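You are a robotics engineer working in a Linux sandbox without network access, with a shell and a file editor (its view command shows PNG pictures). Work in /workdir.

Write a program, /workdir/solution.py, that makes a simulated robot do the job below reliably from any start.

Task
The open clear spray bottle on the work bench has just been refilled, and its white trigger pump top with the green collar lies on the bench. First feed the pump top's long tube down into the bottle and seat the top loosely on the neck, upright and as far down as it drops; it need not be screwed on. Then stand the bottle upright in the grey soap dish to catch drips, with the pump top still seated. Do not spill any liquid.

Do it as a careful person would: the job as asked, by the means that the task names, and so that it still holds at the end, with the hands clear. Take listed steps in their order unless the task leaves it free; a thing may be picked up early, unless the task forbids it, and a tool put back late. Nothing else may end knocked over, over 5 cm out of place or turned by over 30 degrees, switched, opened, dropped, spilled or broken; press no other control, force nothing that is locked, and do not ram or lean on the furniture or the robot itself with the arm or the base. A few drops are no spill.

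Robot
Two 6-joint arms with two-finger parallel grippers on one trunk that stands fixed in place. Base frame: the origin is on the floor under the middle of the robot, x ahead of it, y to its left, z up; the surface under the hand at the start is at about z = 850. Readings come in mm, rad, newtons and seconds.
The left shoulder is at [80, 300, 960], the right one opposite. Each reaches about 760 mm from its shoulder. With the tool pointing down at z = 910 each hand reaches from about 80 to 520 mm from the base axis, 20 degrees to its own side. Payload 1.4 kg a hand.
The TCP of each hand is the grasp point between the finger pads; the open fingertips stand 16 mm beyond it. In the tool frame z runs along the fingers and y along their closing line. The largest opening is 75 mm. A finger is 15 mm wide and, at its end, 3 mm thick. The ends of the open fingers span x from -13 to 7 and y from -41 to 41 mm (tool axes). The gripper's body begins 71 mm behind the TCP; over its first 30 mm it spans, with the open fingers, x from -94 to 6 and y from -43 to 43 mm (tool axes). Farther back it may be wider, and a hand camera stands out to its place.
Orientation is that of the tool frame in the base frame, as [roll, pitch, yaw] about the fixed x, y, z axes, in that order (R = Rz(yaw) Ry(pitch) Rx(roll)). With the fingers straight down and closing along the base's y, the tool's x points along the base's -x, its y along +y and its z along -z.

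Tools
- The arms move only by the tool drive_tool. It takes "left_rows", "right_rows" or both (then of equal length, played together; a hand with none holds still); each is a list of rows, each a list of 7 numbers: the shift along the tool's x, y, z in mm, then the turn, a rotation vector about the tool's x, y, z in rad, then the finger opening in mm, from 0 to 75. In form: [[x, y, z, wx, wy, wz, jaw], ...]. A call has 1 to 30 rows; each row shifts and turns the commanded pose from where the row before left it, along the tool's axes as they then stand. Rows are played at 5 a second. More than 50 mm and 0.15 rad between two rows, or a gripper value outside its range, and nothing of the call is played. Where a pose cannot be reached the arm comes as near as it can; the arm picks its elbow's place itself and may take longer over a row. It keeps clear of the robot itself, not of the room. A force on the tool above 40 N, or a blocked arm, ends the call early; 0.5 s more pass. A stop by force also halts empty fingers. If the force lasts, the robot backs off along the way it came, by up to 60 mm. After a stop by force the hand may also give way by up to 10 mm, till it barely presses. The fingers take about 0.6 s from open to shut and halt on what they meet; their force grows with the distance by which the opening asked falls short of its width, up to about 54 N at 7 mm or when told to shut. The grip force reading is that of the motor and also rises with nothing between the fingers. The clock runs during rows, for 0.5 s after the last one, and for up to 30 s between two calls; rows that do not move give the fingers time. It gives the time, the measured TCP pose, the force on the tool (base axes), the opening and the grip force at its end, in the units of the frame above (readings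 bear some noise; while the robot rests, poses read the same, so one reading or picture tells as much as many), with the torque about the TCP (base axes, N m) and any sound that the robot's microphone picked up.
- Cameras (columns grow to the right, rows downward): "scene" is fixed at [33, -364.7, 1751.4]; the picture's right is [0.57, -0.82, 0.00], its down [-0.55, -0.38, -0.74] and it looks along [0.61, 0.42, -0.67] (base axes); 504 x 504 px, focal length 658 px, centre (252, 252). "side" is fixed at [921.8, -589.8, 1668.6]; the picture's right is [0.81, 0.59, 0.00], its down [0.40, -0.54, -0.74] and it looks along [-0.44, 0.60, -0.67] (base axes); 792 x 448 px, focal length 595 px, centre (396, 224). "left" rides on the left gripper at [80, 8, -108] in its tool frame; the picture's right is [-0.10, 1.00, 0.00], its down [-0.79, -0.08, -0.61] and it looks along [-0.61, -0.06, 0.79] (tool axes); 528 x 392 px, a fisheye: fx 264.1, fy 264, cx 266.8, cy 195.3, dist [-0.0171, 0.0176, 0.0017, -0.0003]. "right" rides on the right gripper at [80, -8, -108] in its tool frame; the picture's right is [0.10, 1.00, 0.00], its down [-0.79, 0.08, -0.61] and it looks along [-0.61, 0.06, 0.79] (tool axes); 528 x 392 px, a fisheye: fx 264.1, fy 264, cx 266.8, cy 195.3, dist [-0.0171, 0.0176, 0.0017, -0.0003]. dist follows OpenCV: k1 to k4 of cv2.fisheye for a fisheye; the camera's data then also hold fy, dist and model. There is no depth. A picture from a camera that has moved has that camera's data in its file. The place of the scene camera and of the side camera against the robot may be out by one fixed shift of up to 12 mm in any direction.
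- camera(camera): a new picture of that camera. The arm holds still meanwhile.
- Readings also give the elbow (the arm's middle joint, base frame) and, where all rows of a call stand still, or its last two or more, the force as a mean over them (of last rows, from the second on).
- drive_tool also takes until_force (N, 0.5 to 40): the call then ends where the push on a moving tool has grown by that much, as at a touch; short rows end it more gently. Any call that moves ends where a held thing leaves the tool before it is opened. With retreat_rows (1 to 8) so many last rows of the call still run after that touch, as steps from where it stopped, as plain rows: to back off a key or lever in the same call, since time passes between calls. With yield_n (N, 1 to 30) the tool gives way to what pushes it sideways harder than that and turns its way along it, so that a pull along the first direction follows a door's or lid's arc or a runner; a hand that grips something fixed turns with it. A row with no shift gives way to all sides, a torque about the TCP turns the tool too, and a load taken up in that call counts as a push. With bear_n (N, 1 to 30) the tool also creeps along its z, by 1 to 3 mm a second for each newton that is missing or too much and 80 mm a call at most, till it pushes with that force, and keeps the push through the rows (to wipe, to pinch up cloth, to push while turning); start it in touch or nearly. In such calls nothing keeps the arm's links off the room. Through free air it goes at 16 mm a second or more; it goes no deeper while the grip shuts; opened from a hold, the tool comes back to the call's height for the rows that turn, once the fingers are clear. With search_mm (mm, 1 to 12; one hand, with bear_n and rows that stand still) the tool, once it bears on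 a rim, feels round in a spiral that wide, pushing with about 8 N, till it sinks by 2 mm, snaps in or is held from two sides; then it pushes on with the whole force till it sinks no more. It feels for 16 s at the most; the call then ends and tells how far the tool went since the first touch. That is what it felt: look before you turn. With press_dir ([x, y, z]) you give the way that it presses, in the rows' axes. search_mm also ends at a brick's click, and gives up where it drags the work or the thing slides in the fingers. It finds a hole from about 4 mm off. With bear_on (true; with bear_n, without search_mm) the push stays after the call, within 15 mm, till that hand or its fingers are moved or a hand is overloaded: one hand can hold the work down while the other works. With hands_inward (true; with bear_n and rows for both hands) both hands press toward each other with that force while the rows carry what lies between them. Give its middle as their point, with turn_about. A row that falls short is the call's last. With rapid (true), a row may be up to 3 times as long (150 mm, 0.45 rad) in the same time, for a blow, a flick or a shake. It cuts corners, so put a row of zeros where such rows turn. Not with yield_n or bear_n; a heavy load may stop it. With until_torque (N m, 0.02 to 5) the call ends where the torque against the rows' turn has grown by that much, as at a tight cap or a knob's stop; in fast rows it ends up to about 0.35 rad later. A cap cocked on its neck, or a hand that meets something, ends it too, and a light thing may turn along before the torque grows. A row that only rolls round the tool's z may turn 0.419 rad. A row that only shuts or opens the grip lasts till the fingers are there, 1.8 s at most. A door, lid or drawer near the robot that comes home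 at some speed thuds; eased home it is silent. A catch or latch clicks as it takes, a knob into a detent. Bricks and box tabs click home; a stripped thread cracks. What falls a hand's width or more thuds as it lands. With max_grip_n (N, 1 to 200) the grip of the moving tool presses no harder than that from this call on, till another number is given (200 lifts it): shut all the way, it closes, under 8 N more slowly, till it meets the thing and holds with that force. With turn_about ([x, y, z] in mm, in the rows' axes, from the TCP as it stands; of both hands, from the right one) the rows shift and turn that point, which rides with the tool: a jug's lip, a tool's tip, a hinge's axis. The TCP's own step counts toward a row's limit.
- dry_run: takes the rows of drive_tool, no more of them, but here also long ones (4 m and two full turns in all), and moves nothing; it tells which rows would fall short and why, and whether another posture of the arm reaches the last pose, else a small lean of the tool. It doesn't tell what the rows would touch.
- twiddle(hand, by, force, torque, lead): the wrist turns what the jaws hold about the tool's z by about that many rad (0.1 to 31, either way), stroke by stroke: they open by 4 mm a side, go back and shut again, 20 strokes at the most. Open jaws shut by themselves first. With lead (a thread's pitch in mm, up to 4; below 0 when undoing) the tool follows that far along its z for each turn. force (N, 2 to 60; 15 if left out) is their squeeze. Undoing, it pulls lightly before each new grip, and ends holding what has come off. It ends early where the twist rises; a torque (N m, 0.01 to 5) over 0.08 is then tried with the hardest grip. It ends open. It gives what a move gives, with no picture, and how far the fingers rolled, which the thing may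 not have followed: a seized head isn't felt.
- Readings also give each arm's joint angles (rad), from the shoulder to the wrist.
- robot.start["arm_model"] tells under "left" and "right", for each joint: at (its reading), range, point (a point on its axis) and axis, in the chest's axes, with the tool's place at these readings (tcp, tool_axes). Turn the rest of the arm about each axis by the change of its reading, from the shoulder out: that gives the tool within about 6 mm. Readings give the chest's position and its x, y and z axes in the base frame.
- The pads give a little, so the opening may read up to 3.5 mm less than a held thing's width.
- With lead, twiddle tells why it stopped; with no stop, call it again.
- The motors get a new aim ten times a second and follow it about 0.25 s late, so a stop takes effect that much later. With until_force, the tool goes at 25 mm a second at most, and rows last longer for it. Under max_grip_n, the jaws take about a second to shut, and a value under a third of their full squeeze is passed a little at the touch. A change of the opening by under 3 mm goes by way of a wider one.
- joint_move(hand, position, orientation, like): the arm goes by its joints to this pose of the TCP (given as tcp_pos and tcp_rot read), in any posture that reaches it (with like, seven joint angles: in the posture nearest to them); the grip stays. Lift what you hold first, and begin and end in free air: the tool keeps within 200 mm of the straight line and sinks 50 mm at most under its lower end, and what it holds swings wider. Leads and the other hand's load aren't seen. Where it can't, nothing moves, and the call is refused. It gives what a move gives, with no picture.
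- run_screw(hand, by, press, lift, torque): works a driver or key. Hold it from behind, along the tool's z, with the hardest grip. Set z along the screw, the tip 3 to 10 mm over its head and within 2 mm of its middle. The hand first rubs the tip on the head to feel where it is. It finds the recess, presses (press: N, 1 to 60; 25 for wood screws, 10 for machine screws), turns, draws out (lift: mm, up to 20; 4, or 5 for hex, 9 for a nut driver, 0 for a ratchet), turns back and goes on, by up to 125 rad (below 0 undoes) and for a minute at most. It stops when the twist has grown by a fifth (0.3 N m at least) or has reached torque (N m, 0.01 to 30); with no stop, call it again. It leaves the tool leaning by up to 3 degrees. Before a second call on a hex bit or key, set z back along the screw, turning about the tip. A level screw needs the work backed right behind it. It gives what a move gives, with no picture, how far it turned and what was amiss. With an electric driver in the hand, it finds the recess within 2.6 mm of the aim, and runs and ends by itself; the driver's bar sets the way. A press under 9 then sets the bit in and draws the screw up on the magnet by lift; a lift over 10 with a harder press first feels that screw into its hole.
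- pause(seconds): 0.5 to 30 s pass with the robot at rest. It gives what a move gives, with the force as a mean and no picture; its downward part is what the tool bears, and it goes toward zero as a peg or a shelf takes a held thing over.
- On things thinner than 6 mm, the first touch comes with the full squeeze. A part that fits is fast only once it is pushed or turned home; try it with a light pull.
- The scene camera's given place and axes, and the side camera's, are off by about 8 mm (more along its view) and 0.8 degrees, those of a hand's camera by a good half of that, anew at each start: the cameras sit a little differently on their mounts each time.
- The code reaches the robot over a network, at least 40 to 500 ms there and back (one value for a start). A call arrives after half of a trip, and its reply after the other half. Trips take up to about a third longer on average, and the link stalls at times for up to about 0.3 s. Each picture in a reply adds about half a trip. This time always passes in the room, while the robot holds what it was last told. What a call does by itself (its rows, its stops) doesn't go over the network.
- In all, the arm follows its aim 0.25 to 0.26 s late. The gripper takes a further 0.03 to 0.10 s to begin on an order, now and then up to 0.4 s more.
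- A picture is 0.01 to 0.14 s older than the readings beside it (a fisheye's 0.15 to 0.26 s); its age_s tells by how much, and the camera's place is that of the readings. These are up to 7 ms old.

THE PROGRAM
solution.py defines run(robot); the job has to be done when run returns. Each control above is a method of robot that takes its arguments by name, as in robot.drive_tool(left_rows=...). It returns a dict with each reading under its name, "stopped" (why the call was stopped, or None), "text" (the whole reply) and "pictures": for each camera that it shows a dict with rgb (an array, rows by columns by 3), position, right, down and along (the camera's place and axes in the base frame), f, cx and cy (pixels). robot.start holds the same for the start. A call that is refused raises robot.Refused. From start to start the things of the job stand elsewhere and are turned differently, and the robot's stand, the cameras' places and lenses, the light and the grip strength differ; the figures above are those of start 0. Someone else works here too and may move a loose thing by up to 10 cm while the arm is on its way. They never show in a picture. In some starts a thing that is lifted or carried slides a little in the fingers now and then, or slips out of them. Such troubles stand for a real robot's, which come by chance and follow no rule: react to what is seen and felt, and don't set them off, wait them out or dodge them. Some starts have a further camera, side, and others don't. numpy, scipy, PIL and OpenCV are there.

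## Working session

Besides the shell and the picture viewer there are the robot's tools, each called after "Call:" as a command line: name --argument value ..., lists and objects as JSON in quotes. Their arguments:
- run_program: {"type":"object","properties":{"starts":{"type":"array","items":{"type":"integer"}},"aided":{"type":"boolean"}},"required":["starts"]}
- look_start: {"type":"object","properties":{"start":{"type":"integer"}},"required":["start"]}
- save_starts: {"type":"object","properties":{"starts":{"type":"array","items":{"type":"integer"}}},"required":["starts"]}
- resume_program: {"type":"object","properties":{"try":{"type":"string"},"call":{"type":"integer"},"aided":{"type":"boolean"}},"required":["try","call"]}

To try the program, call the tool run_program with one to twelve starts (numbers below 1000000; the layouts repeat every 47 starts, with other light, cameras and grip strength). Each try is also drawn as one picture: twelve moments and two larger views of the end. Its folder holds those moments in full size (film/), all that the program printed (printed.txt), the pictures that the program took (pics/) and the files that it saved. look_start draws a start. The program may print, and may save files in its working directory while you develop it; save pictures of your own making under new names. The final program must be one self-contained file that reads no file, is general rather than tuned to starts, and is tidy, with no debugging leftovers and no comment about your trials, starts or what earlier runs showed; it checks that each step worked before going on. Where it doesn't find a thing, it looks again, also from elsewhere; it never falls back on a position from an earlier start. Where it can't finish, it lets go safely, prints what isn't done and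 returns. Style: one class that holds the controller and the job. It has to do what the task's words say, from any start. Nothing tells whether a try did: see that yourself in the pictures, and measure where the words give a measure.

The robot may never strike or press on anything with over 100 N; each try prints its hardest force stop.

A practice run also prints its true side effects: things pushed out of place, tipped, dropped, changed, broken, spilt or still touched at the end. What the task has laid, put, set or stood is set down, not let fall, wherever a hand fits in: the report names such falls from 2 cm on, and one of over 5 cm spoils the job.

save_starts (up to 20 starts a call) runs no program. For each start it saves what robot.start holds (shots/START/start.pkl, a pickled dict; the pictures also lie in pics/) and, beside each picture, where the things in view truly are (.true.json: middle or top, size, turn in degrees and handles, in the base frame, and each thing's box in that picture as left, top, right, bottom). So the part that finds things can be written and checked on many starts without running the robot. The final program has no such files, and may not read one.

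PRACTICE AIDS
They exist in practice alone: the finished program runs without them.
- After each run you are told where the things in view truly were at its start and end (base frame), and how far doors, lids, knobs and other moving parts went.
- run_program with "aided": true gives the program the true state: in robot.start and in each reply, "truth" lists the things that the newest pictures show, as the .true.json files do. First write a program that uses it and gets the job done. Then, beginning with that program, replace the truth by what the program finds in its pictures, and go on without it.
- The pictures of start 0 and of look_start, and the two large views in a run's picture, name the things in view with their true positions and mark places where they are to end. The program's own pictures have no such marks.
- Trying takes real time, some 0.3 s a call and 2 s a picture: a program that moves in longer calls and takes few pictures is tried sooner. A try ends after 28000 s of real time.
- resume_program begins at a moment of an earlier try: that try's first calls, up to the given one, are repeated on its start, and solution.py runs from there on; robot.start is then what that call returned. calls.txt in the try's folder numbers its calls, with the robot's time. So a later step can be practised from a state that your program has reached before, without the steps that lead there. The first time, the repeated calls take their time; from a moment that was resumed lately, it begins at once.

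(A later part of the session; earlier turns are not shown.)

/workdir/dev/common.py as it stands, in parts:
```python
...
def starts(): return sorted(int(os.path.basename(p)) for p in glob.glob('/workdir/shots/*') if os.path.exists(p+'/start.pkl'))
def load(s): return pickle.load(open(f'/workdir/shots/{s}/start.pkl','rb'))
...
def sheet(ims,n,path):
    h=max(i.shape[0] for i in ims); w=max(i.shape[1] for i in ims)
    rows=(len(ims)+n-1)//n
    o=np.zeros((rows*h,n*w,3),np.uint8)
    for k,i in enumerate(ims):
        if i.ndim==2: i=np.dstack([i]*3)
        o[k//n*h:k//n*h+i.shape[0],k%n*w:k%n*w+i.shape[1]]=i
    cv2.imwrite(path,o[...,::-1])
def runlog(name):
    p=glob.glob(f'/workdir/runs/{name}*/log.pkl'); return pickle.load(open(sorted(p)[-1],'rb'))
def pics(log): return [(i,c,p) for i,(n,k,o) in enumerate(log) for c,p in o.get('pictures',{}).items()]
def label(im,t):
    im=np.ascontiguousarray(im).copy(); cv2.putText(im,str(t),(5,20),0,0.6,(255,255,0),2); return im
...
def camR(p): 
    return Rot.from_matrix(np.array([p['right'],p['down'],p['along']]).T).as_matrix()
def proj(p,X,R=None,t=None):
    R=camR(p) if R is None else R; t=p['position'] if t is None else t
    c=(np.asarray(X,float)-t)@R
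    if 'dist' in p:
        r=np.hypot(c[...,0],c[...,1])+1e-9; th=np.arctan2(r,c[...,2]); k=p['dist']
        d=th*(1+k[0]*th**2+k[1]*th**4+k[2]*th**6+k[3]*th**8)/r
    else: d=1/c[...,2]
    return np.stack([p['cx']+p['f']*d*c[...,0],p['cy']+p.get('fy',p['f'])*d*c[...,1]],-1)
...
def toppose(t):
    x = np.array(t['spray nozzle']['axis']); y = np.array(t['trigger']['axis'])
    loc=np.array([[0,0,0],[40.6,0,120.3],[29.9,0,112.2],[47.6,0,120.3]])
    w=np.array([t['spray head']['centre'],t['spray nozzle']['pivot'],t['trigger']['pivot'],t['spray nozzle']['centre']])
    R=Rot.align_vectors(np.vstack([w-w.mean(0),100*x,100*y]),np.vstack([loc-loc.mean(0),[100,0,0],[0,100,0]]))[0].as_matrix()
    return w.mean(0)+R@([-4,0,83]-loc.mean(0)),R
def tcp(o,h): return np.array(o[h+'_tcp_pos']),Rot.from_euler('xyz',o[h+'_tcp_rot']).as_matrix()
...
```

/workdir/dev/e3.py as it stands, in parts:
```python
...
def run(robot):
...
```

Call:
run_program --starts '[0,7,19,27,8,18,41,45]' --aided true

```text
start 0: the program ran to its end; ended at 31 s after 32 calls; force stops 0; side effects: none; picture: runs/006_start0/film.png
truly, at the start (base frame, mm): spray head middle [512.0, -205.0, 883.0], turned -91.0 degrees; spray bottle middle [735.0, -159.0, 969.0], turned -121.0 degrees; soap dish middle [735.0, 2.0, 862.0], turned 143.0 degrees; trigger middle [511.0, -298.0, 868.0], turned to -0.0 degrees (shut 0.0, open 19.0); spray nozzle middle [511.0, -332.0, 859.0], turned to 90.0 degrees (shut 0.0, open 90.0); middle bench drawer middle [571.0, -270.0, 712.0], slid to 0.0 (shut 0.0, open 340.0); left bench drawer middle [571.0, 257.0, 712.0], slid to 0.0 (shut 0.0, open 340.0); scouring sponge middle [700.0, 300.0, 865.0]; measuring jug middle [754.0, -520.0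, 922.0], turned -120.0 degrees
truly, at the end (base frame, mm): spray head middle [512.0, -205.0, 883.0], turned -91.0 degrees; spray bottle middle [735.0, -159.0, 969.0], turned -121.0 degrees; soap dish middle [735.0, 2.0, 862.0], turned 143.0 degrees; trigger middle [511.0, -298.0, 868.0], turned to -0.0 degrees (shut 0.0, open 19.0); spray nozzle middle [511.0, -332.0, 859.0], turned to 90.0 degrees (shut 0.0, open 90.0); scouring sponge middle [700.0, 300.0, 865.0]
truly, parts that move: trigger turns from 0 (shut) to 19 (open) degrees: -0 at the start, -0 to -0 on the way, -0 at the end; spray nozzle turns from 0 (shut) to 90 (open) degrees: 90 at the start, 90 to 90 on the way, 90 at the end; middle bench drawer slides from 0 (shut) to 340 (open) mm: 0 at the start, 0 to 0 on the way, 0 at the end; left bench drawer slides from 0 (shut) to 340 (open) mm: 0 at the start, 0 to 0 on the way, 0 at the end; utility room light switch turns from -7 (shut) to 7 (open) degrees: 7 at the start, 7 to 7 on the way, 7 at the end; bathroom light switch turns from -7 (shut) to 7 (open) degrees: 7 at the start, 7 to 7 on the way, 7 at the end

start 7: the program ran to its end; ended at 26 s after 32 calls; force stops 0; side effects: none; picture: runs/006_start7/film.png
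truly, at the start (base frame, mm): spray head middle [549.0, -163.0, 883.0], turned -91.0 degrees; spray bottle middle [699.0, -133.0, 969.0], turned 120.0 degrees; soap dish middle [661.0, 36.0, 862.0], turned 8.0 degrees; spray nozzle middle [548.0, -290.0, 859.0], turned to 90.0 degrees (shut 0.0, open 90.0); trigger middle [548.0, -256.0, 868.0], turned to -0.0 degrees (shut 0.0, open 19.0); left bench drawer middle [571.0, 357.0, 712.0], slid to 0.0 (shut 0.0, open 340.0); middle bench drawer middle [571.0, -170.0, 712.0], slid to 0.0 (shut 0.0, open 340.0); scouring sponge middle [700.0, 400.0, 865.0]; measuring jug middle [790.0, -478.0, 922.0], turned -120.0 degrees
truly, at the end (base frame, mm): spray head middle [549.0, -163.0, 883.0], turned -91.0 degrees; spray bottle middle [699.0, -133.0, 969.0], turned 120.0 degrees; soap dish middle [661.0, 36.0, 862.0], turned 8.0 degrees; trigger middle [548.0, -256.0, 868.0], turned to -0.0 degrees (shut 0.0, open 19.0); spray nozzle middle [548.0, -290.0, 859.0], turned to 90.0 degrees (shut 0.0, open 90.0)
truly, parts that move: spray nozzle turns from 0 (shut) to 90 (open) degrees: 90 at the start, 90 to 90 on the way, 90 at the end; trigger turns from 0 (shut) to 19 (open) degrees: -0 at the start, -0 to -0 on the way, -0 at the end; left bench drawer slides from 0 (shut) to 340 (open) mm: 0 at the start, 0 to 0 on the way, 0 at the end; middle bench drawer slides from 0 (shut) to 340 (open) mm: 0 at the start, 0 to 0 on the way, 0 at the end; utility room light switch turns from -7 (shut) to 7 (open) degrees: 7 at the start, 7 to 7 on the way, 7 at the end; bathroom light switch turns from -7 (shut) to 7 (open) degrees: 7 at the start, 7 to 7 on the way, 7 at the end

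start 19: the program ran to its end; ended at 23 s after 32 calls; force stops 0; side effects: none; picture: runs/006_start19/film.png
truly, at the start (base frame, mm): spray head middle [549.0, -103.0, 883.0], turned -91.0 degrees; spray bottle middle [716.0, -68.0, 969.0], turned -57.0 degrees; soap dish middle [691.0, 99.0, 862.0], turned -98.0 degrees; spray nozzle middle [548.0, -230.0, 859.0], turned to 90.0 degrees (shut 0.0, open 90.0); trigger middle [548.0, -196.0, 868.0], turned to -0.0 degrees (shut 0.0, open 19.0); left bench drawer middle [571.0, 257.0, 712.0], slid to 0.0 (shut 0.0, open 340.0); middle bench drawer middle [571.0, -270.0, 712.0], slid to 0.0 (shut 0.0, open 340.0); scouring sponge middle [700.0, 300.0, 865.0]; measuring jug middle [790.0, -418.0, 922.0], turned -120.0 degrees
truly, at the end (base frame, mm): spray head middle [549.0, -103.0, 883.0], turned -91.0 degrees; spray bottle middle [716.0, -68.0, 969.0], turned -57.0 degrees; soap dish middle [691.0, 99.0, 862.0], turned -98.0 degrees; trigger middle [548.0, -196.0, 868.0], turned to -0.0 degrees (shut 0.0, open 19.0); spray nozzle middle [548.0, -230.0, 859.0], turned to 90.0 degrees (shut 0.0, open 90.0); utility room light switch middle [113.0, 533.0, 1203.0], turned to 7.0 degrees (shut -7.0, open 7.0); scouring sponge middle [700.0, 300.0, 865.0]; bathroom light switch middle [86.0, 533.0, 1203.0], turned to 7.0 degrees (shut -7.0, open 7.0)
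truly, parts that move: spray nozzle turns from 0 (shut) to 90 (open) degrees: 90 at the start, 90 to 90 on the way, 90 at the end; trigger turns from 0 (shut) to 19 (open) degrees: -0 at the start, -0 to -0 on the way, -0 at the end; left bench drawer slides from 0 (shut) to 340 (open) mm: 0 at the start, 0 to 0 on the way, 0 at the end; middle bench drawer slides from 0 (shut) to 340 (open) mm: 0 at the start, 0 to 0 on the way, 0 at the end; utility room light switch turns from -7 (shut) to 7 (open) degrees: 7 at the start, 7 to 7 on the way, 7 at the end; bathroom light switch turns from -7 (shut) to 7 (open) degrees: 7 at the start, 7 to 7 on the way, 7 at the end

start 27: the program ran to its end; ended at 23 s after 32 calls; force stops 0; side effects: none; picture: runs/006_start27/film.png
truly, at the start (base frame, mm): spray head middle [511.0, -15.0, 877.0], turned -26.0 degrees; spray bottle middle [532.0, -254.0, 969.0], turned 29.0 degrees; soap dish middle [595.0, 87.0, 862.0], turned 103.0 degrees; left bench drawer middle [571.0, 257.0, 712.0], slid to 0.0 (shut 0.0, open 340.0); spray nozzle middle [500.0, -143.0, 859.0], turned to 90.0 degrees (shut 0.0, open 90.0); trigger middle [501.0, -108.0, 864.0], turned to -0.0 degrees (shut 0.0, open 19.0); scouring sponge middle [700.0, 300.0, 865.0]; middle bench drawer middle [571.0, -270.0, 712.0], slid to 0.0 (shut 0.0, open 340.0)
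truly, at the end (base frame, mm): spray head middle [511.0, -15.0, 877.0], turned -26.0 degrees; spray bottle middle [532.0, -254.0, 969.0], turned 29.0 degrees; soap dish middle [595.0, 87.0, 862.0], turned 103.0 degrees; spray nozzle middle [500.0, -143.0, 859.0], turned to 90.0 degrees (shut 0.0, open 90.0); trigger middle [501.0, -108.0, 864.0], turned to -0.0 degrees (shut 0.0, open 19.0); utility room light switch middle [113.0, 533.0, 1203.0], turned to 7.0 degrees (shut -7.0, open 7.0); scouring sponge middle [700.0, 300.0, 865.0]; bathroom light switch middle [86.0, 533.0, 1203.0], turned to 7.0 degrees (shut -7.0, open 7.0)
truly, parts that move: left bench drawer slides from 0 (shut) to 340 (open) mm: 0 at the start, 0 to 0 on the way, 0 at the end; spray nozzle turns from 0 (shut) to 90 (open) degrees: 90 at the start, 90 to 90 on the way, 90 at the end; trigger turns from 0 (shut) to 19 (open) degrees: -0 at the start, -0 to -0 on the way, -0 at the end; middle bench drawer slides from 0 (shut) to 340 (open) mm: 0 at the start, 0 to 0 on the way, 0 at the end; utility room light switch turns from -7 (shut) to 7 (open) degrees: 7 at the start, 7 to 7 on the way, 7 at the end; bathroom light switch turns from -7 (shut) to 7 (open) degrees: 7 at the start, 7 to 7 on the way, 7 at the end

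start 8: the program ran to its end; ended at 26 s after 32 calls; force stops 0; side effects: none; picture: runs/006_start8/film.png
truly, at the start (base frame, mm): spray head middle [499.0, -97.0, 883.0], turned -91.0 degrees; spray bottle middle [610.0, -149.0, 969.0], turned 160.0 degrees; soap dish middle [596.0, 113.0, 862.0], turned -94.0 degrees; spray nozzle middle [498.0, -224.0, 859.0], turned to 90.0 degrees (shut 0.0, open 90.0); trigger middle [498.0, -190.0, 868.0], turned to -0.0 degrees (shut 0.0, open 19.0); middle bench drawer middle [521.0, -270.0, 712.0], slid to 0.0 (shut 0.0, open 340.0); left bench drawer middle [521.0, 257.0, 712.0], slid to 0.0 (shut 0.0, open 340.0); scouring sponge middle [650.0, 300.0, 865.0]; measuring jug middle [740.0, -413.0, 922.0], turned -120.0 degrees; bar of soap middle [810.0, 260.0, 865.0], turned -75.0 degrees; nail brush middle [810.0, 400.0, 867.0], turned -70.0 degrees
truly, at the end (base frame, mm): spray head middle [499.0, -97.0, 883.0], turned -91.0 degrees; spray bottle middle [610.0, -149.0, 969.0], turned 160.0 degrees; soap dish middle [596.0, 113.0, 862.0], turned -94.0 degrees; trigger middle [498.0, -190.0, 868.0], turned to -0.0 degrees (shut 0.0, open 19.0); spray nozzle middle [498.0, -224.0, 859.0], turned to 90.0 degrees (shut 0.0, open 90.0); scouring sponge middle [650.0, 300.0, 865.0]; left bench drawer middle [521.0, 257.0, 712.0], slid to 0.0 (shut 0.0, open 340.0); middle bench drawer middle [521.0, -270.0, 712.0], slid to 0.0 (shut 0.0, open 340.0)
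truly, parts that move: spray nozzle turns from 0 (shut) to 90 (open) degrees: 90 at the start, 90 to 90 on the way, 90 at the end; trigger turns from 0 (shut) to 19 (open) degrees: -0 at the start, -0 to -0 on the way, -0 at the end; middle bench drawer slides from 0 (shut) to 340 (open) mm: 0 at the start, 0 to 0 on the way, 0 at the end; left bench drawer slides from 0 (shut) to 340 (open) mm: 0 at the start, 0 to 0 on the way, 0 at the end; utility room light switch turns from -7 (shut) to 7 (open) degrees: 7 at the start, 7 to 7 on the way, 7 at the end

start 18: the program ran to its end; ended at 27 s after 32 calls; force stops 0; side effects: none; picture: runs/006_start18/film.png
truly, at the start (base frame, mm): spray head middle [449.0, -50.0, 883.0], turned -91.0 degrees; spray bottle middle [636.0, -122.0, 969.0], turned 17.0 degrees; soap dish middle [508.0, 174.0, 862.0], turned 50.0 degrees; spray nozzle middle [448.0, -177.0, 859.0], turned to 90.0 degrees (shut 0.0, open 90.0); trigger middle [448.0, -143.0, 868.0], turned to -0.0 degrees (shut 0.0, open 19.0); left bench drawer middle [471.0, 307.0, 712.0], slid to 0.0 (shut 0.0, open 340.0); middle bench drawer middle [471.0, -220.0, 712.0], slid to 0.0 (shut 0.0, open 340.0); scouring sponge middle [600.0, 350.0, 865.0]; measuring jug middle [690.0, -365.0, 922.0], turned -120.0 degrees; bar of soap middle [760.0, 310.0, 865.0], turned -75.0 degrees; nail brush middle [760.0, 450.0, 867.0], turned -70.0 degrees; bottle brush middle [575.0, -695.0, 882.0], turned -88.0 degrees; oil vial middle [820.0, -150.0, 879.0], turned -90.0 degrees; vial cap middle [820.0, -150.0, 904.0], turned -90.0 degrees
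truly, at the end (base frame, mm): spray head middle [449.0, -50.0, 883.0], turned -91.0 degrees; spray bottle middle [636.0, -122.0, 969.0], turned 17.0 degrees; soap dish middle [508.0, 174.0, 862.0], turned 50.0 degrees; trigger middle [448.0, -143.0, 868.0], turned to -0.0 degrees (shut 0.0, open 19.0); spray nozzle middle [448.0, -177.0, 859.0], turned to 90.0 degrees (shut 0.0, open 90.0); scouring sponge middle [600.0, 350.0, 865.0]; measuring jug middle [690.0, -365.0, 922.0], turned -120.0 degrees; middle bench drawer middle [471.0, -220.0, 712.0], slid to 0.0 (shut 0.0, open 340.0); left bench drawer middle [471.0, 307.0, 712.0], slid to 0.0 (shut 0.0, open 340.0)
truly, parts that move: spray nozzle turns from 0 (shut) to 90 (open) degrees: 90 at the start, 90 to 90 on the way, 90 at the end; trigger turns from 0 (shut) to 19 (open) degrees: -0 at the start, -0 to -0 on the way, -0 at the end; left bench drawer slides from 0 (shut) to 340 (open) mm: 0 at the start, 0 to 0 on the way, 0 at the end; middle bench drawer slides from 0 (shut) to 340 (open) mm: 0 at the start, 0 to 0 on the way, 0 at the end

start 41: the program ran to its end; ended at 23 s after 32 calls; force stops 0; side effects: none; picture: runs/006_start41/film.png
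truly, at the start (base frame, mm): spray head middle [449.0, -194.0, 883.0], turned -91.0 degrees; spray bottle middle [531.0, -138.0, 969.0], turned -69.0 degrees; soap dish middle [587.0, 108.0, 862.0], turned -78.0 degrees; trigger middle [448.0, -287.0, 868.0], turned to -0.0 degrees (shut 0.0, open 19.0); spray nozzle middle [448.0, -321.0, 859.0], turned to 90.0 degrees (shut 0.0, open 90.0); left bench drawer middle [471.0, 307.0, 712.0], slid to 0.0 (shut 0.0, open 340.0); scouring sponge middle [600.0, 350.0, 865.0]; middle bench drawer middle [471.0, -220.0, 712.0], slid to 0.0 (shut 0.0, open 340.0); bar of soap middle [760.0, 310.0, 865.0], turned -75.0 degrees; nail brush middle [760.0, 450.0, 867.0], turned -70.0 degrees; measuring jug middle [690.0, -510.0, 922.0], turned -120.0 degrees
truly, at the end (base frame, mm): spray head middle [449.0, -194.0, 883.0], turned -91.0 degrees; spray bottle middle [531.0, -138.0, 969.0], turned -69.0 degrees; soap dish middle [587.0, 108.0, 862.0], turned -78.0 degrees; trigger middle [448.0, -287.0, 868.0], turned to -0.0 degrees (shut 0.0, open 19.0); spray nozzle middle [448.0, -321.0, 859.0], turned to 90.0 degrees (shut 0.0, open 90.0); scouring sponge middle [600.0, 350.0, 865.0]; middle bench drawer middle [471.0, -220.0, 712.0], slid to 0.0 (shut 0.0, open 340.0); left bench drawer middle [471.0, 307.0, 712.0], slid to 0.0 (shut 0.0, open 340.0)
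truly, parts that move: trigger turns from 0 (shut) to 19 (open) degrees: -0 at the start, -0 to -0 on the way, -0 at the end; spray nozzle turns from 0 (shut) to 90 (open) degrees: 90 at the start, 90 to 90 on the way, 90 at the end; left bench drawer slides from 0 (shut) to 340 (open) mm: 0 at the start, 0 to 0 on the way, 0 at the end; middle bench drawer slides from 0 (shut) to 340 (open) mm: 0 at the start, 0 to 0 on the way, 0 at the end; utility room light switch turns from -7 (shut) to 7 (open) degrees: 7 at the start, 7 to 7 on the way, 7 at the end

start 45: the program ran to its end; ended at 32 s after 32 calls; force stops 0; side effects: none; picture: runs/006_start45/film.png
truly, at the start (base frame, mm): spray head middle [499.0, -247.0, 883.0], turned -91.0 degrees; spray bottle middle [583.0, -66.0, 969.0], turned -143.0 degrees; soap dish middle [750.0, -160.0, 862.0], turned -50.0 degrees; trigger middle [498.0, -340.0, 868.0], turned to -0.0 degrees (shut 0.0, open 19.0); left bench drawer middle [521.0, 307.0, 712.0], slid to 0.0 (shut 0.0, open 340.0); scouring sponge middle [650.0, 350.0, 865.0]; middle bench drawer middle [521.0, -220.0, 712.0], slid to 0.0 (shut 0.0, open 340.0); bar of soap middle [810.0, 310.0, 865.0], turned -75.0 degrees; nail brush middle [810.0, 450.0, 867.0], turned -70.0 degrees
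truly, at the end (base frame, mm): spray head middle [499.0, -247.0, 883.0], turned -91.0 degrees; spray bottle middle [583.0, -66.0, 969.0], turned -143.0 degrees; soap dish middle [750.0, -160.0, 862.0], turned -50.0 degrees; trigger middle [498.0, -340.0, 868.0], turned to -0.0 degrees (shut 0.0, open 19.0); spray nozzle middle [498.0, -374.0, 859.0], turned to 90.0 degrees (shut 0.0, open 90.0); scouring sponge middle [650.0, 350.0, 865.0]; middle bench drawer middle [521.0, -220.0, 712.0], slid to 0.0 (shut 0.0, open 340.0)
truly, parts that move: trigger turns from 0 (shut) to 19 (open) degrees: -0 at the start, -0 to -0 on the way, -0 at the end; left bench drawer slides from 0 (shut) to 340 (open) mm: 0 at the start, 0 to 0 on the way, 0 at the end; middle bench drawer slides from 0 (shut) to 340 (open) mm: 0 at the start, 0 to 0 on the way, 0 at the end; spray nozzle turns from 0 (shut) to 90 (open) degrees: 90 at the start, 90 to 90 on the way, 90 at the end; utility room light switch turns from -7 (shut) to 7 (open) degrees: 7 at the start, 7 to 7 on the way, 7 at the end; bathroom light switch turns from -7 (shut) to 7 (open) degrees: 7 at the start, 7 to 7 on the way, 7 at the end
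```

```bash
cd /workdir/dev; python3 -c "
from common import *
L=runlog('006_start8'); P=pics(L)[4:]
sheet([label(cv2.resize(p['rgb'][::-1,::-1],None,fx=.7,fy=.7,interpolation=cv2.INTER_AREA),f'{i}{c}') for h in ('right','left') for i,c,p in P if c==h],5,'a.png')
"
```

```text
(no output)
```

View /workdir/dev/a.png

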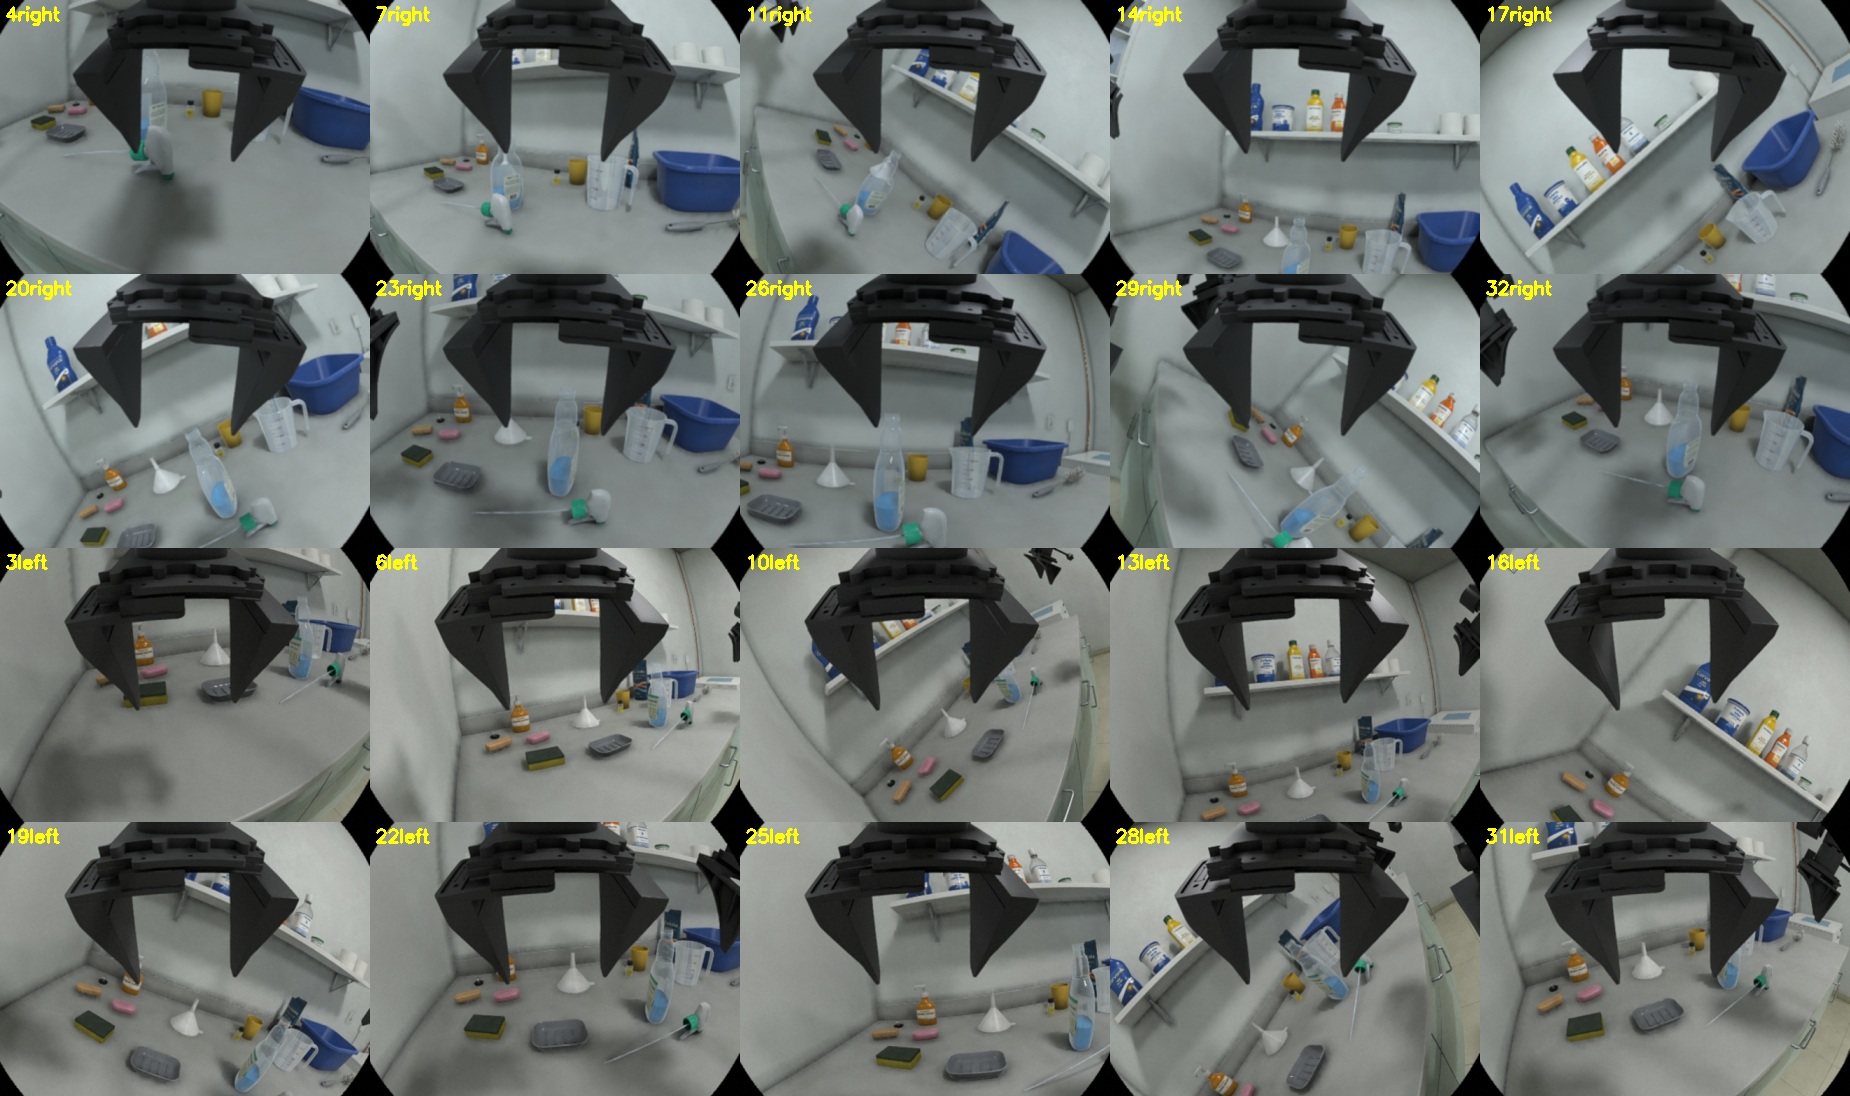

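```bash
cd /workdir/dev
cat > t4.py <<'E'
from common import *
def rays(p,uv):
    d=(np.asarray(uv,float)-[p['cx'],p['cy']])/[p['f'],p['fy']]; r=np.linalg.norm(d,axis=-1,keepdims=True)+1e-9; th=r.copy(); k=p['dist']
    for _ in range(6): th=r/(1+k[0]*th**2+k[1]*th**4+k[2]*th**6+k[3]*th**8)
    return np.concatenate([d/r*np.sin(th),np.cos(th)],-1)
out={}
ims=[]
for s in starts():
    d=load(s)
    for h in ('left','right'):
        p=d['pictures'][h]; P,R=tcp(d,h)
        out.setdefault((h,'m'),[]).append(np.r_[R.T@(p['position']-P),Rot.from_matrix(R.T@camR(p)).as_rotvec()])
        g=p['rgb'].mean(2).astype(np.float32)
        for sg in (-1,1):
            u=proj(p,P+R@[3,sg*38,16]); x0,y0=int(u[0])-20,int(u[1])-20
            c=cv2.resize(g[y0:y0+50,x0:x0+40],None,fx=4,fy=4,interpolation=cv2.INTER_CUBIC); c=cv2.GaussianBlur(c,(0,0),1.5)
            bg=cv2.dilate(c,np.ones((25,25))); lo=np.percentile(c,3)
            m=(c<(lo+bg)/2)&(c<lo+0.6*(np.median(c)-lo)); 
            n,lab,st,_=cv2.connectedComponentsWithStats(m.astype(np.uint8)); k=1+st[1:,4].argmax()
            ys,xs=np.nonzero(lab==k); t=ys<=ys.min()+5
            uv=np.array([x0+(xs[t].mean()+.5)/4-.5,y0+ys.min()/4-.5])
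            r=R.T@camR(p)@rays(p,uv); o=R.T@(p['position']-P); X=o+r*(16-o[2])/r[2]
            out.setdefault((h,sg),[]).append(X)
            if s<6: im=np.dstack([c]*3).clip(0,255).astype(np.uint8); cv2.circle(im,(int(xs[t].mean()),ys.min()),2,(255,0,0)); ims.append(im)
for k,v in out.items(): print(k,np.median(v,0),np.mean(v,0),np.std(v,0))
for h in ('left','right'): dd=np.array(out[h,1])-out[h,-1]; print(np.median(dd,0),dd.std(0))
sheet(ims,10,'a.png')
E
python3 t4.py
```

```text
('left', 'm') [  79.69    7.74 -107.2    -0.5    -0.55    1.6 ] [  79.76    7.77 -107.13   -0.5    -0.55    1.6 ] [0.58 0.47 0.44 0.   0.   0.  ]
('left', -1) [  5.61 -39.95  16.  ] [  6.17 -40.27  16.  ] [3.77 3.53 0.  ]
('left', 1) [ 6.13 38.47 16.  ] [ 6.25 38.47 16.  ] [3.73 3.92 0.  ]
('right', 'm') [  79.86   -7.67 -107.8    -0.53   -0.48    1.42] [  79.86   -7.7  -107.61   -0.53   -0.48    1.42] [0.97 0.68 0.68 0.   0.   0.  ]
('right', -1) [  5.73 -38.8   16.  ] [  6.22 -38.89  16.  ] [3.21 3.28 0.  ]
('right', 1) [ 5.96 39.09 16.  ] [ 6.33 39.16 16.  ] [3.24 3.75 0.  ]
[-0.01 78.89  0.  ] [0.54 2.89 0.  ]
[ 0.04 78.07  0.  ] [0.5  3.12 0.  ]
```

View /workdir/dev/a.png

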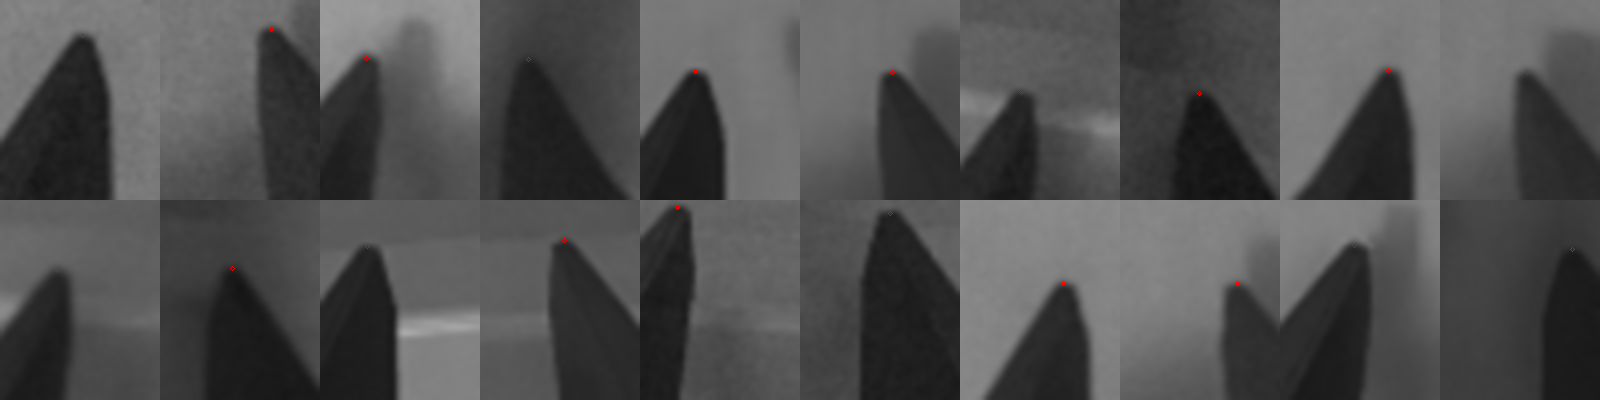

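```bash
cd /workdir/dev; cat > calib.py <<'E'
from common import *
import time
SIDE={'left':1.0,'right':-1.0}
def frame(R=np.eye(3),p=(0,0,0)):
    T=np.eye(4); T[:3,:3]=R; T[:3,3]=p; return T
def turn(v): return cv2.Rodrigues(np.asarray(v,float))[0]
def joints(h,T):
    R=T[:3,:3]; w=T[:3,3]+R@[-44.0,0,-166.4]-[60,300*SIDE[h],960]
    az=np.arctan2(w[1],w[0]); A=turn([0,0,-az])@R
    lean=(np.arctan2(A[0,2],A[2,2])+1)%(2*np.pi)-1
    r,z=np.hypot(w[0],w[1])-20-74*np.sin(lean),w[2]-74*np.cos(lean)
    c=np.clip((r*r+z*z-264.0**2-252.3**2)/(2*264*252.3),-1,1); bend=np.arccos(c)
    q2=np.arctan2(r,z)-np.arctan2(252.3*np.sin(bend),264+252.3*c)
    return np.array([az,q2,bend,lean-q2-bend,np.arcsin(np.clip(A[1,2],-1,1)),np.arctan2(A[1,0],A[1,1])])
def forward(h,q):
    a=np.cumsum(q[1:4]); L=np.array([264,252.3,74]); r=20+L@np.sin(a)
    R=turn([0,0,q[0]])@turn([0,a[2],0])@turn([-q[4],0,0])@turn([0,0,q[5]])
    return frame(R,np.array([60+r*np.cos(q[0]),300*SIDE[h]+r*np.sin(q[0]),960+L@np.cos(a)])-R@[-44.0,0,-166.4])
def rays(p,uv,sc=1):
    d=(np.asarray(uv,float)-[p['cx'],p['cy']])/[p['f'],p['fy']]/sc; r=np.linalg.norm(d,axis=-1,keepdims=True)+1e-9; th=r.copy(); k=p['dist']
    for _ in range(4): th=r/(1+k[0]*th**2+k[1]*th**4+k[2]*th**6+k[3]*th**8)
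    return np.concatenate([d/r*np.sin(th),np.cos(th)],-1)
def views_of(L):
    V=[];last=L[0][2]
    for i,(n,k,o) in enumerate(L):
        if 'left_tcp_pos' in o: last=o
        if n=='camera' and k['camera'] in SIDE:
            h=k['camera']; p=dict(o['pictures'][h]); p['hand']=h; p['tool']=frame(*tcp(last,h)[::-1]); p['q']=joints(h,p['tool'])
            p['mount']=np.linalg.inv(p['tool'])@frame(camR(p),p['position']); p['i']=i; V.append(p)
    return V
def gripper(V):
    g=np.array([cv2.GaussianBlur(v['rgb'].astype(np.float32).max(2),(0,0),0.6) for v in V]); g/=np.percentile(g,70,axis=(1,2))[:,None,None]
    g=np.median(g,0); v=V[0]; tips=[]
    for sg in (-1,1):
        u=proj(v,v['tool'][:3]@[6.2,sg*39.2,16,1]); x0,y0=int(u[0])-25,int(u[1])-25
        c=cv2.resize(g[y0:y0+60,x0:x0+50],None,fx=4,fy=4,interpolation=cv2.INTER_CUBIC)
        m=c<(np.percentile(c,3)+np.percentile(c,70))/2
        n,lab,st,_=cv2.connectedComponentsWithStats(m.astype(np.uint8)); ys,xs=np.nonzero(lab==1+st[1:,4].argmax()); t=ys<=ys.min()+5
        tips.append([x0+(xs[t].mean()+.5)/4-.5,y0+ys.min()/4-.5])
    dark=(g<0.6).astype(np.uint8); dark=cv2.dilate(cv2.morphologyEx(dark,cv2.MORPH_CLOSE,np.ones((15,15))),np.ones((11,11)))
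    return np.array(tips),1-dark
def features(v,free):
    s=1/330; az,el=np.meshgrid(np.arange(-1.5,1.5,s),np.arange(-1.3,0.7,s))
    D=np.dstack([np.cos(el)*np.cos(az),np.cos(el)*np.sin(az),np.sin(el)])
    u=proj(v,v['position']+D).astype(np.float32)
    g=cv2.GaussianBlur(v['rgb'].astype(np.float32).mean(2),(0,0),0.7); g=np.clip(g*140/np.percentile(g,70),0,255).astype(np.uint8)
    im=cv2.remap(g,u,None,cv2.INTER_CUBIC,borderMode=cv2.BORDER_REPLICATE); m=cv2.erode(cv2.remap(free,u,None,cv2.INTER_NEAREST),np.ones((9,9)))
    sift=cv2.SIFT_create(contrastThreshold=0.015,enable_precise_upscale=True)
    kp=list({k.pt:k for k in sift.detect(im,m) if k.size<14}.values())
    for k in kp: k.angle=0
    kp,de=sift.compute(im,kp); pt=np.array([k.pt for k in kp]); a,e=-1.5+pt[:,0]*s,-1.3+pt[:,1]*s
    D=np.c_[np.cos(e)*np.cos(a),np.cos(e)*np.sin(a),np.sin(e)]
    return proj(v,v['position']+D),np.sqrt(de/de.sum(1,keepdims=True))
def prepare(L):
    V=views_of(L); tips={}
    for h in SIDE:
        W=[v for v in V if v['hand']==h]; tips[h],free=gripper(W)
        for v in W: v['uv'],v['de']=features(v,free); v['free']=free
    return V,tips,{h:joints(h,frame(*tcp(L[0][2],h)[::-1])) for h in SIDE}
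def solve(V,tips,q0,fs=1e-4,verbose=True):
    I=[];J=[];A=[];B=[]
    for i in range(len(V)):
        for j in range(i):
            d=np.sqrt(np.maximum(2-2*V[i]['de']@V[j]['de'].T,0)); b=d.argmin(1); srt=np.sort(d,1); a=np.arange(len(b))
            ok=(d.argmin(0)[b]==a)&(srt[:,0]<0.75*srt[:,1])&(srt[:,0]<0.35)
            I+=[i]*ok.sum();J+=[j]*ok.sum();A.append(V[i]['uv'][ok]);B.append(V[j]['uv'][b[ok]])
    I,J,A,B=np.array(I),np.array(J),np.vstack(A),np.vstack(B)
    H=np.array([v['hand']=='right' for v in V]).astype(int)
    sig=np.r_[np.tile(np.r_[np.radians([.25,.25,.3,2.5,2.5,2.5]),3,3,6,np.radians([.4,.4,.4]),fs],2),np.tile(np.radians([.12,.06,.06,.06,.06,.06]),len(V))]
    def cams(x):
        x=x*sig; T=[];M={}
        for k,h in enumerate(SIDE):
            a=x[13*k:13*k+13]; M[h]=(a[:6],frame(turn(a[9:12]),a[6:9]),forward(h,q0[h])[:3,3]-forward(h,q0[h]+a[:6])[:3,3],1+a[12])
        for k,v in enumerate(V):
            dq,m,sh,_=M[v['hand']]; t=forward(v['hand'],v['q']+dq+x[26+6*k:32+6*k])@v['mount']@m; t[:3,3]+=sh; T.append(t)
        return np.array(T),M
    def epi(x):
        T,M=cams(x); f=np.array([M[h][3] for h in SIDE])
        a=np.einsum('nij,nj->ni',T[I,:3,:3],rays(V[0],A,f[H[I],None])); b=np.einsum('nij,nj->ni',T[J,:3,:3],rays(V[0],B,f[H[J],None])); t=T[J,:3,3]-T[I,:3,3]
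        na,nb=np.cross(t,a),np.cross(t,b); e=(na*b).sum(1)/np.sqrt((na**2).sum(1)+(nb**2).sum(1))*264
        tp=[]
        for h in SIDE:
            v=next(v for v in V if v['hand']==h); m=v['mount']@M[h][1]
            tp.append(((proj(v,[[6.2,-39.2,16],[6.2,39.2,16]],m[:3,:3],m[:3,3])-[v['cx'],v['cy']])*M[h][3]+[v['cx'],v['cy']]-tips[h]).ravel())
        return np.r_[e,np.ravel(tp)]
    x=np.zeros(len(sig)); n=len(I)
    for c in (15,6,3,1.5,0.8,0.5,0.5):
        r=epi(x); Jm=np.array([(epi(x+1e-2*e)-r)/1e-2 for e in np.eye(len(x))]).T; dx=np.zeros(len(x))
        for _ in range(5):
            w=np.r_[1/(1+((r+Jm@dx)[:n]/c)**2)/max(c,0.7)**2,np.full(8,1/0.3**2)]
            N=Jm.T@(w[:,None]*Jm)+np.eye(len(x)); dx=-np.linalg.solve(N,Jm.T@(w*r)+x)
        x=x+dx
    r=epi(x); sd=np.sqrt(np.diag(np.linalg.inv(N)))*sig; X=x*sig
    if verbose:
        print(' matches',n,'inl',(abs(r[:n])<1).sum(),'med',np.median(abs(r[:n])).round(2),'cross',(H[I]!=H[J]).sum(),'tips',abs(r[n:]).max().round(2),'slack',np.degrees(X[26:].reshape(-1,6).std(0)))
        for k,h in enumerate(SIDE):
            a=X[13*k:13*k+13]; print('  ',h,np.degrees(a[:6]),a[6:9].round(1),np.degrees(a[9:12]),'f%.3f'%a[12],'sd',np.degrees(sd[13*k:13*k+6]))
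    return cams(x)
def green(v):
    c=v['rgb'].astype(np.float32)+8; c/=np.median(c[v['free']>0],0)
    return (c[...,1]-c[...,0])/c.sum(2)*3*(c[...,1]>c[...,2]*1.08)
if __name__=='__main__':
  for s in (0,7,19,27,8,18,41,45):
    L=runlog(f'006_start{s}'); t0=time.time(); V,tips,q0=prepare(L); t1=time.time(); print(s,'kp',np.mean([len(v['uv']) for v in V]))
    T,M=solve(V,tips,q0,0.02); t2=time.time()
    tr={}
    for _,_,o in L: tr.update({a['name']:a for a in o['truth']})
    c,R=toppose(tr)
    for h in SIDE:
        Am=np.zeros((3,3));bm=np.zeros(3);n=0
        for v,t in zip(V,T):
            if v['hand']!=h: continue
            u=proj(v,c,t[:3,:3],t[:3,3]); _,lab,st,ce=cv2.connectedComponentsWithStats((green(v)>0.3).astype(np.uint8))
            area=34*24*(264/np.linalg.norm(c-t[:3,3]))**2
            for k in range(1,len(st)):
                if np.linalg.norm(ce[k]-u)<8 and 0.8<st[k,4]/area<1.6:
                    d=t[:3,:3]@rays(v,ce[k],M[h][3]); Pm=np.eye(3)-np.outer(d,d); Am+=Pm; bm+=Pm@t[:3,3]; n+=1
        if n>2: print('   collar err',h,n,np.linalg.solve(Am,bm)-c)
    print('   time',round(t1-t0,1),round(t2-t1,1))
E
python3 calib.py
```

```text
0 kp 365.3
 matches 2281 inl 1834 med 0.29 cross 356 tips 0.14 slack [0.09 0.02 0.02 0.02 0.02 0.03]
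   left [-0.12  0.16 -0.09  3.07 -0.28  2.13] [-2.   3.7  2.3] [-0.4  -0.14  0.23] f0.002 sd [0.15 0.15 0.21 0.18 0.08 0.2 ]
   right [0.05 0.06 0.08 0.36 0.19 0.7 ] [ 5.9  1.7 -4.3] [-0.09 -0.18 -0.4 ] f-0.001 sd [0.16 0.16 0.22 0.19 0.09 0.21]
   collar err left 7 [ 1.53  1.2  -4.33]
   collar err right 7 [-4.78  5.17 -1.17]
   time 5.1 2.4
7 kp 391.7
 matches 2635 inl 2131 med 0.29 cross 425 tips 0.13 slack [0.09 0.02 0.02 0.02 0.03 0.03]
   left [ 0.12 -0.04 -0.03 -0.74 -1.6  -5.78] [ 3.9 -1.5 -0.6] [-0.37  0.82  0.19] f0.005 sd [0.15 0.16 0.22 0.19 0.08 0.2 ]
   right [ 0.22 -0.   -0.03  1.12 -1.32  0.04] [-3.9 -2.6  2.3] [0.35 0.22 0.18] f0.002 sd [0.14 0.14 0.19 0.15 0.08 0.2 ]
   collar err left 7 [-1.5   2.71 -3.42]
   collar err right 7 [-6.19  4.13 -2.16]
   time 5.0 2.7
19 kp 480.0
 matches 2795 inl 2246 med 0.28 cross 391 tips 0.19 slack [0.09 0.02 0.02 0.02 0.02 0.03]
   left [-0.01  0.32 -0.13  3.76 -0.5  -0.15] [-2.8 -0.9  0. ] [-0.12  0.01  0.4 ] f0.001 sd [0.15 0.15 0.21 0.18 0.08 0.2 ]
   right [ 0.14  0.06  0.07 -3.88 -0.47 -1.53] [2.4 3.6 8.9] [-0.02  0.18 -0.31] f0.002 sd [0.16 0.14 0.2  0.16 0.09 0.19]
   collar err left 7 [-2.44  3.68 -4.55]
   collar err right 7 [-8.23  2.99 -1.27]
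   time 4.9 2.6
27 kp 259.85
 matches 1837 inl 1513 med 0.32 cross 302 tips 0.26 slack [0.1  0.03 0.03 0.02 0.05 0.04]
   left [ 0.12  0.34 -0.03  2.42  0.45 -1.71] [ 0.1 -0.2 -5. ] [-0.26  0.29  0.79] f-0.001 sd [0.16 0.15 0.21 0.18 0.08 0.21]
   right [ 0.2  -0.29 -0.08  1.19 -0.89  0.42] [-0.   0.8  5. ] [-0.14  0.16 -0.15] f0.005 sd [0.17 0.17 0.22 0.19 0.09 0.2 ]
   collar err left 8 [1.57 4.19 0.59]
   collar err right 4 [2.75 2.64 6.06]
   time 4.7 2.1
8 kp 289.65
 matches 1593 inl 1305 med 0.29 cross 263 tips 0.14 slack [0.09 0.02 0.02 0.02 0.02 0.02]
   left [ 0.    0.23  0.09 -0.23  0.84  2.68] [1.9 1.4 0.4] [ 0.27  0.49 -0.35] f-0.000 sd [0.16 0.15 0.22 0.19 0.09 0.21]
   right [ 0.14  0.02  0.08  0.26 -0.72  3.2 ] [ 1.8 -0.5 -0.5] [0.18 0.3  0.07] f-0.000 sd [0.16 0.16 0.22 0.19 0.09 0.21]
   collar err left 7 [ 0.36  1.7  -4.14]
   collar err right 7 [-5.8   4.17 -1.15]
   time 4.9 1.9
18 kp 353.05
 matches 1622 inl 1269 med 0.31 cross 222 tips 0.1 slack [0.1  0.02 0.02 0.02 0.02 0.03]
   left [-0.17  0.18 -0.01  5.3   1.35  0.98] [ 2.5  0.3 -0.8] [-0.22  0.5  -0.05] f0.002 sd [0.17 0.17 0.22 0.19 0.09 0.21]
   right [-0.   -0.1  -0.03  1.33  0.01  1.7 ] [-1.5 -2.1 -1.2] [-0.13 -0.   -0.1 ] f0.002 sd [0.16 0.15 0.22 0.18 0.08 0.21]
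   collar err left 7 [-0.29  2.04 -3.87]
   collar err right 4 [-6.77  3.01  1.72]
   time 4.8 2.0
41 kp 538.35
 matches 2275 inl 1658 med 0.38 cross 423 tips 0.2 slack [0.1  0.02 0.03 0.02 0.04 0.05]
   left [ 0.19  0.67  0.03  1.13 -0.55  2.2 ] [-2.2 -0.9  3.5] [0.27 0.33 0.6 ] f0.000 sd [0.15 0.16 0.22 0.19 0.08 0.2 ]
   right [ 0.09 -0.09  0.18 -3.98 -0.05  1.11] [-2.4  0.8 -3.3] [ 0.29  0.22 -0.15] f0.003 sd [0.16 0.16 0.21 0.17 0.09 0.2 ]
   collar err left 6 [ 2.79 -3.13 -7.28]
   collar err right 6 [-4.88  4.82  1.51]
   time 4.8 2.3
45 kp 371.2
 matches 2587 inl 2093 med 0.26 cross 427 tips 0.15 slack [0.09 0.02 0.02 0.02 0.03 0.03]
   left [ 0.17  0.39  0.3  -1.26 -1.16 -0.03] [ 3.4  6.6 -6.1] [-0.44  0.29  0.17] f0.003 sd [0.15 0.13 0.2  0.16 0.08 0.2 ]
   right [-0.16  0.02  0.06  0.9   0.72  2.53] [-0.6 -0.3  1.2] [-0.49 -0.37 -0.14] f0.003 sd [0.15 0.16 0.22 0.19 0.09 0.21]
   collar err left 6 [-0.85  4.13 -4.36]
   collar err right 6 [-4.88  4.49 -2.1 ]
   time 4.5 2.4
```

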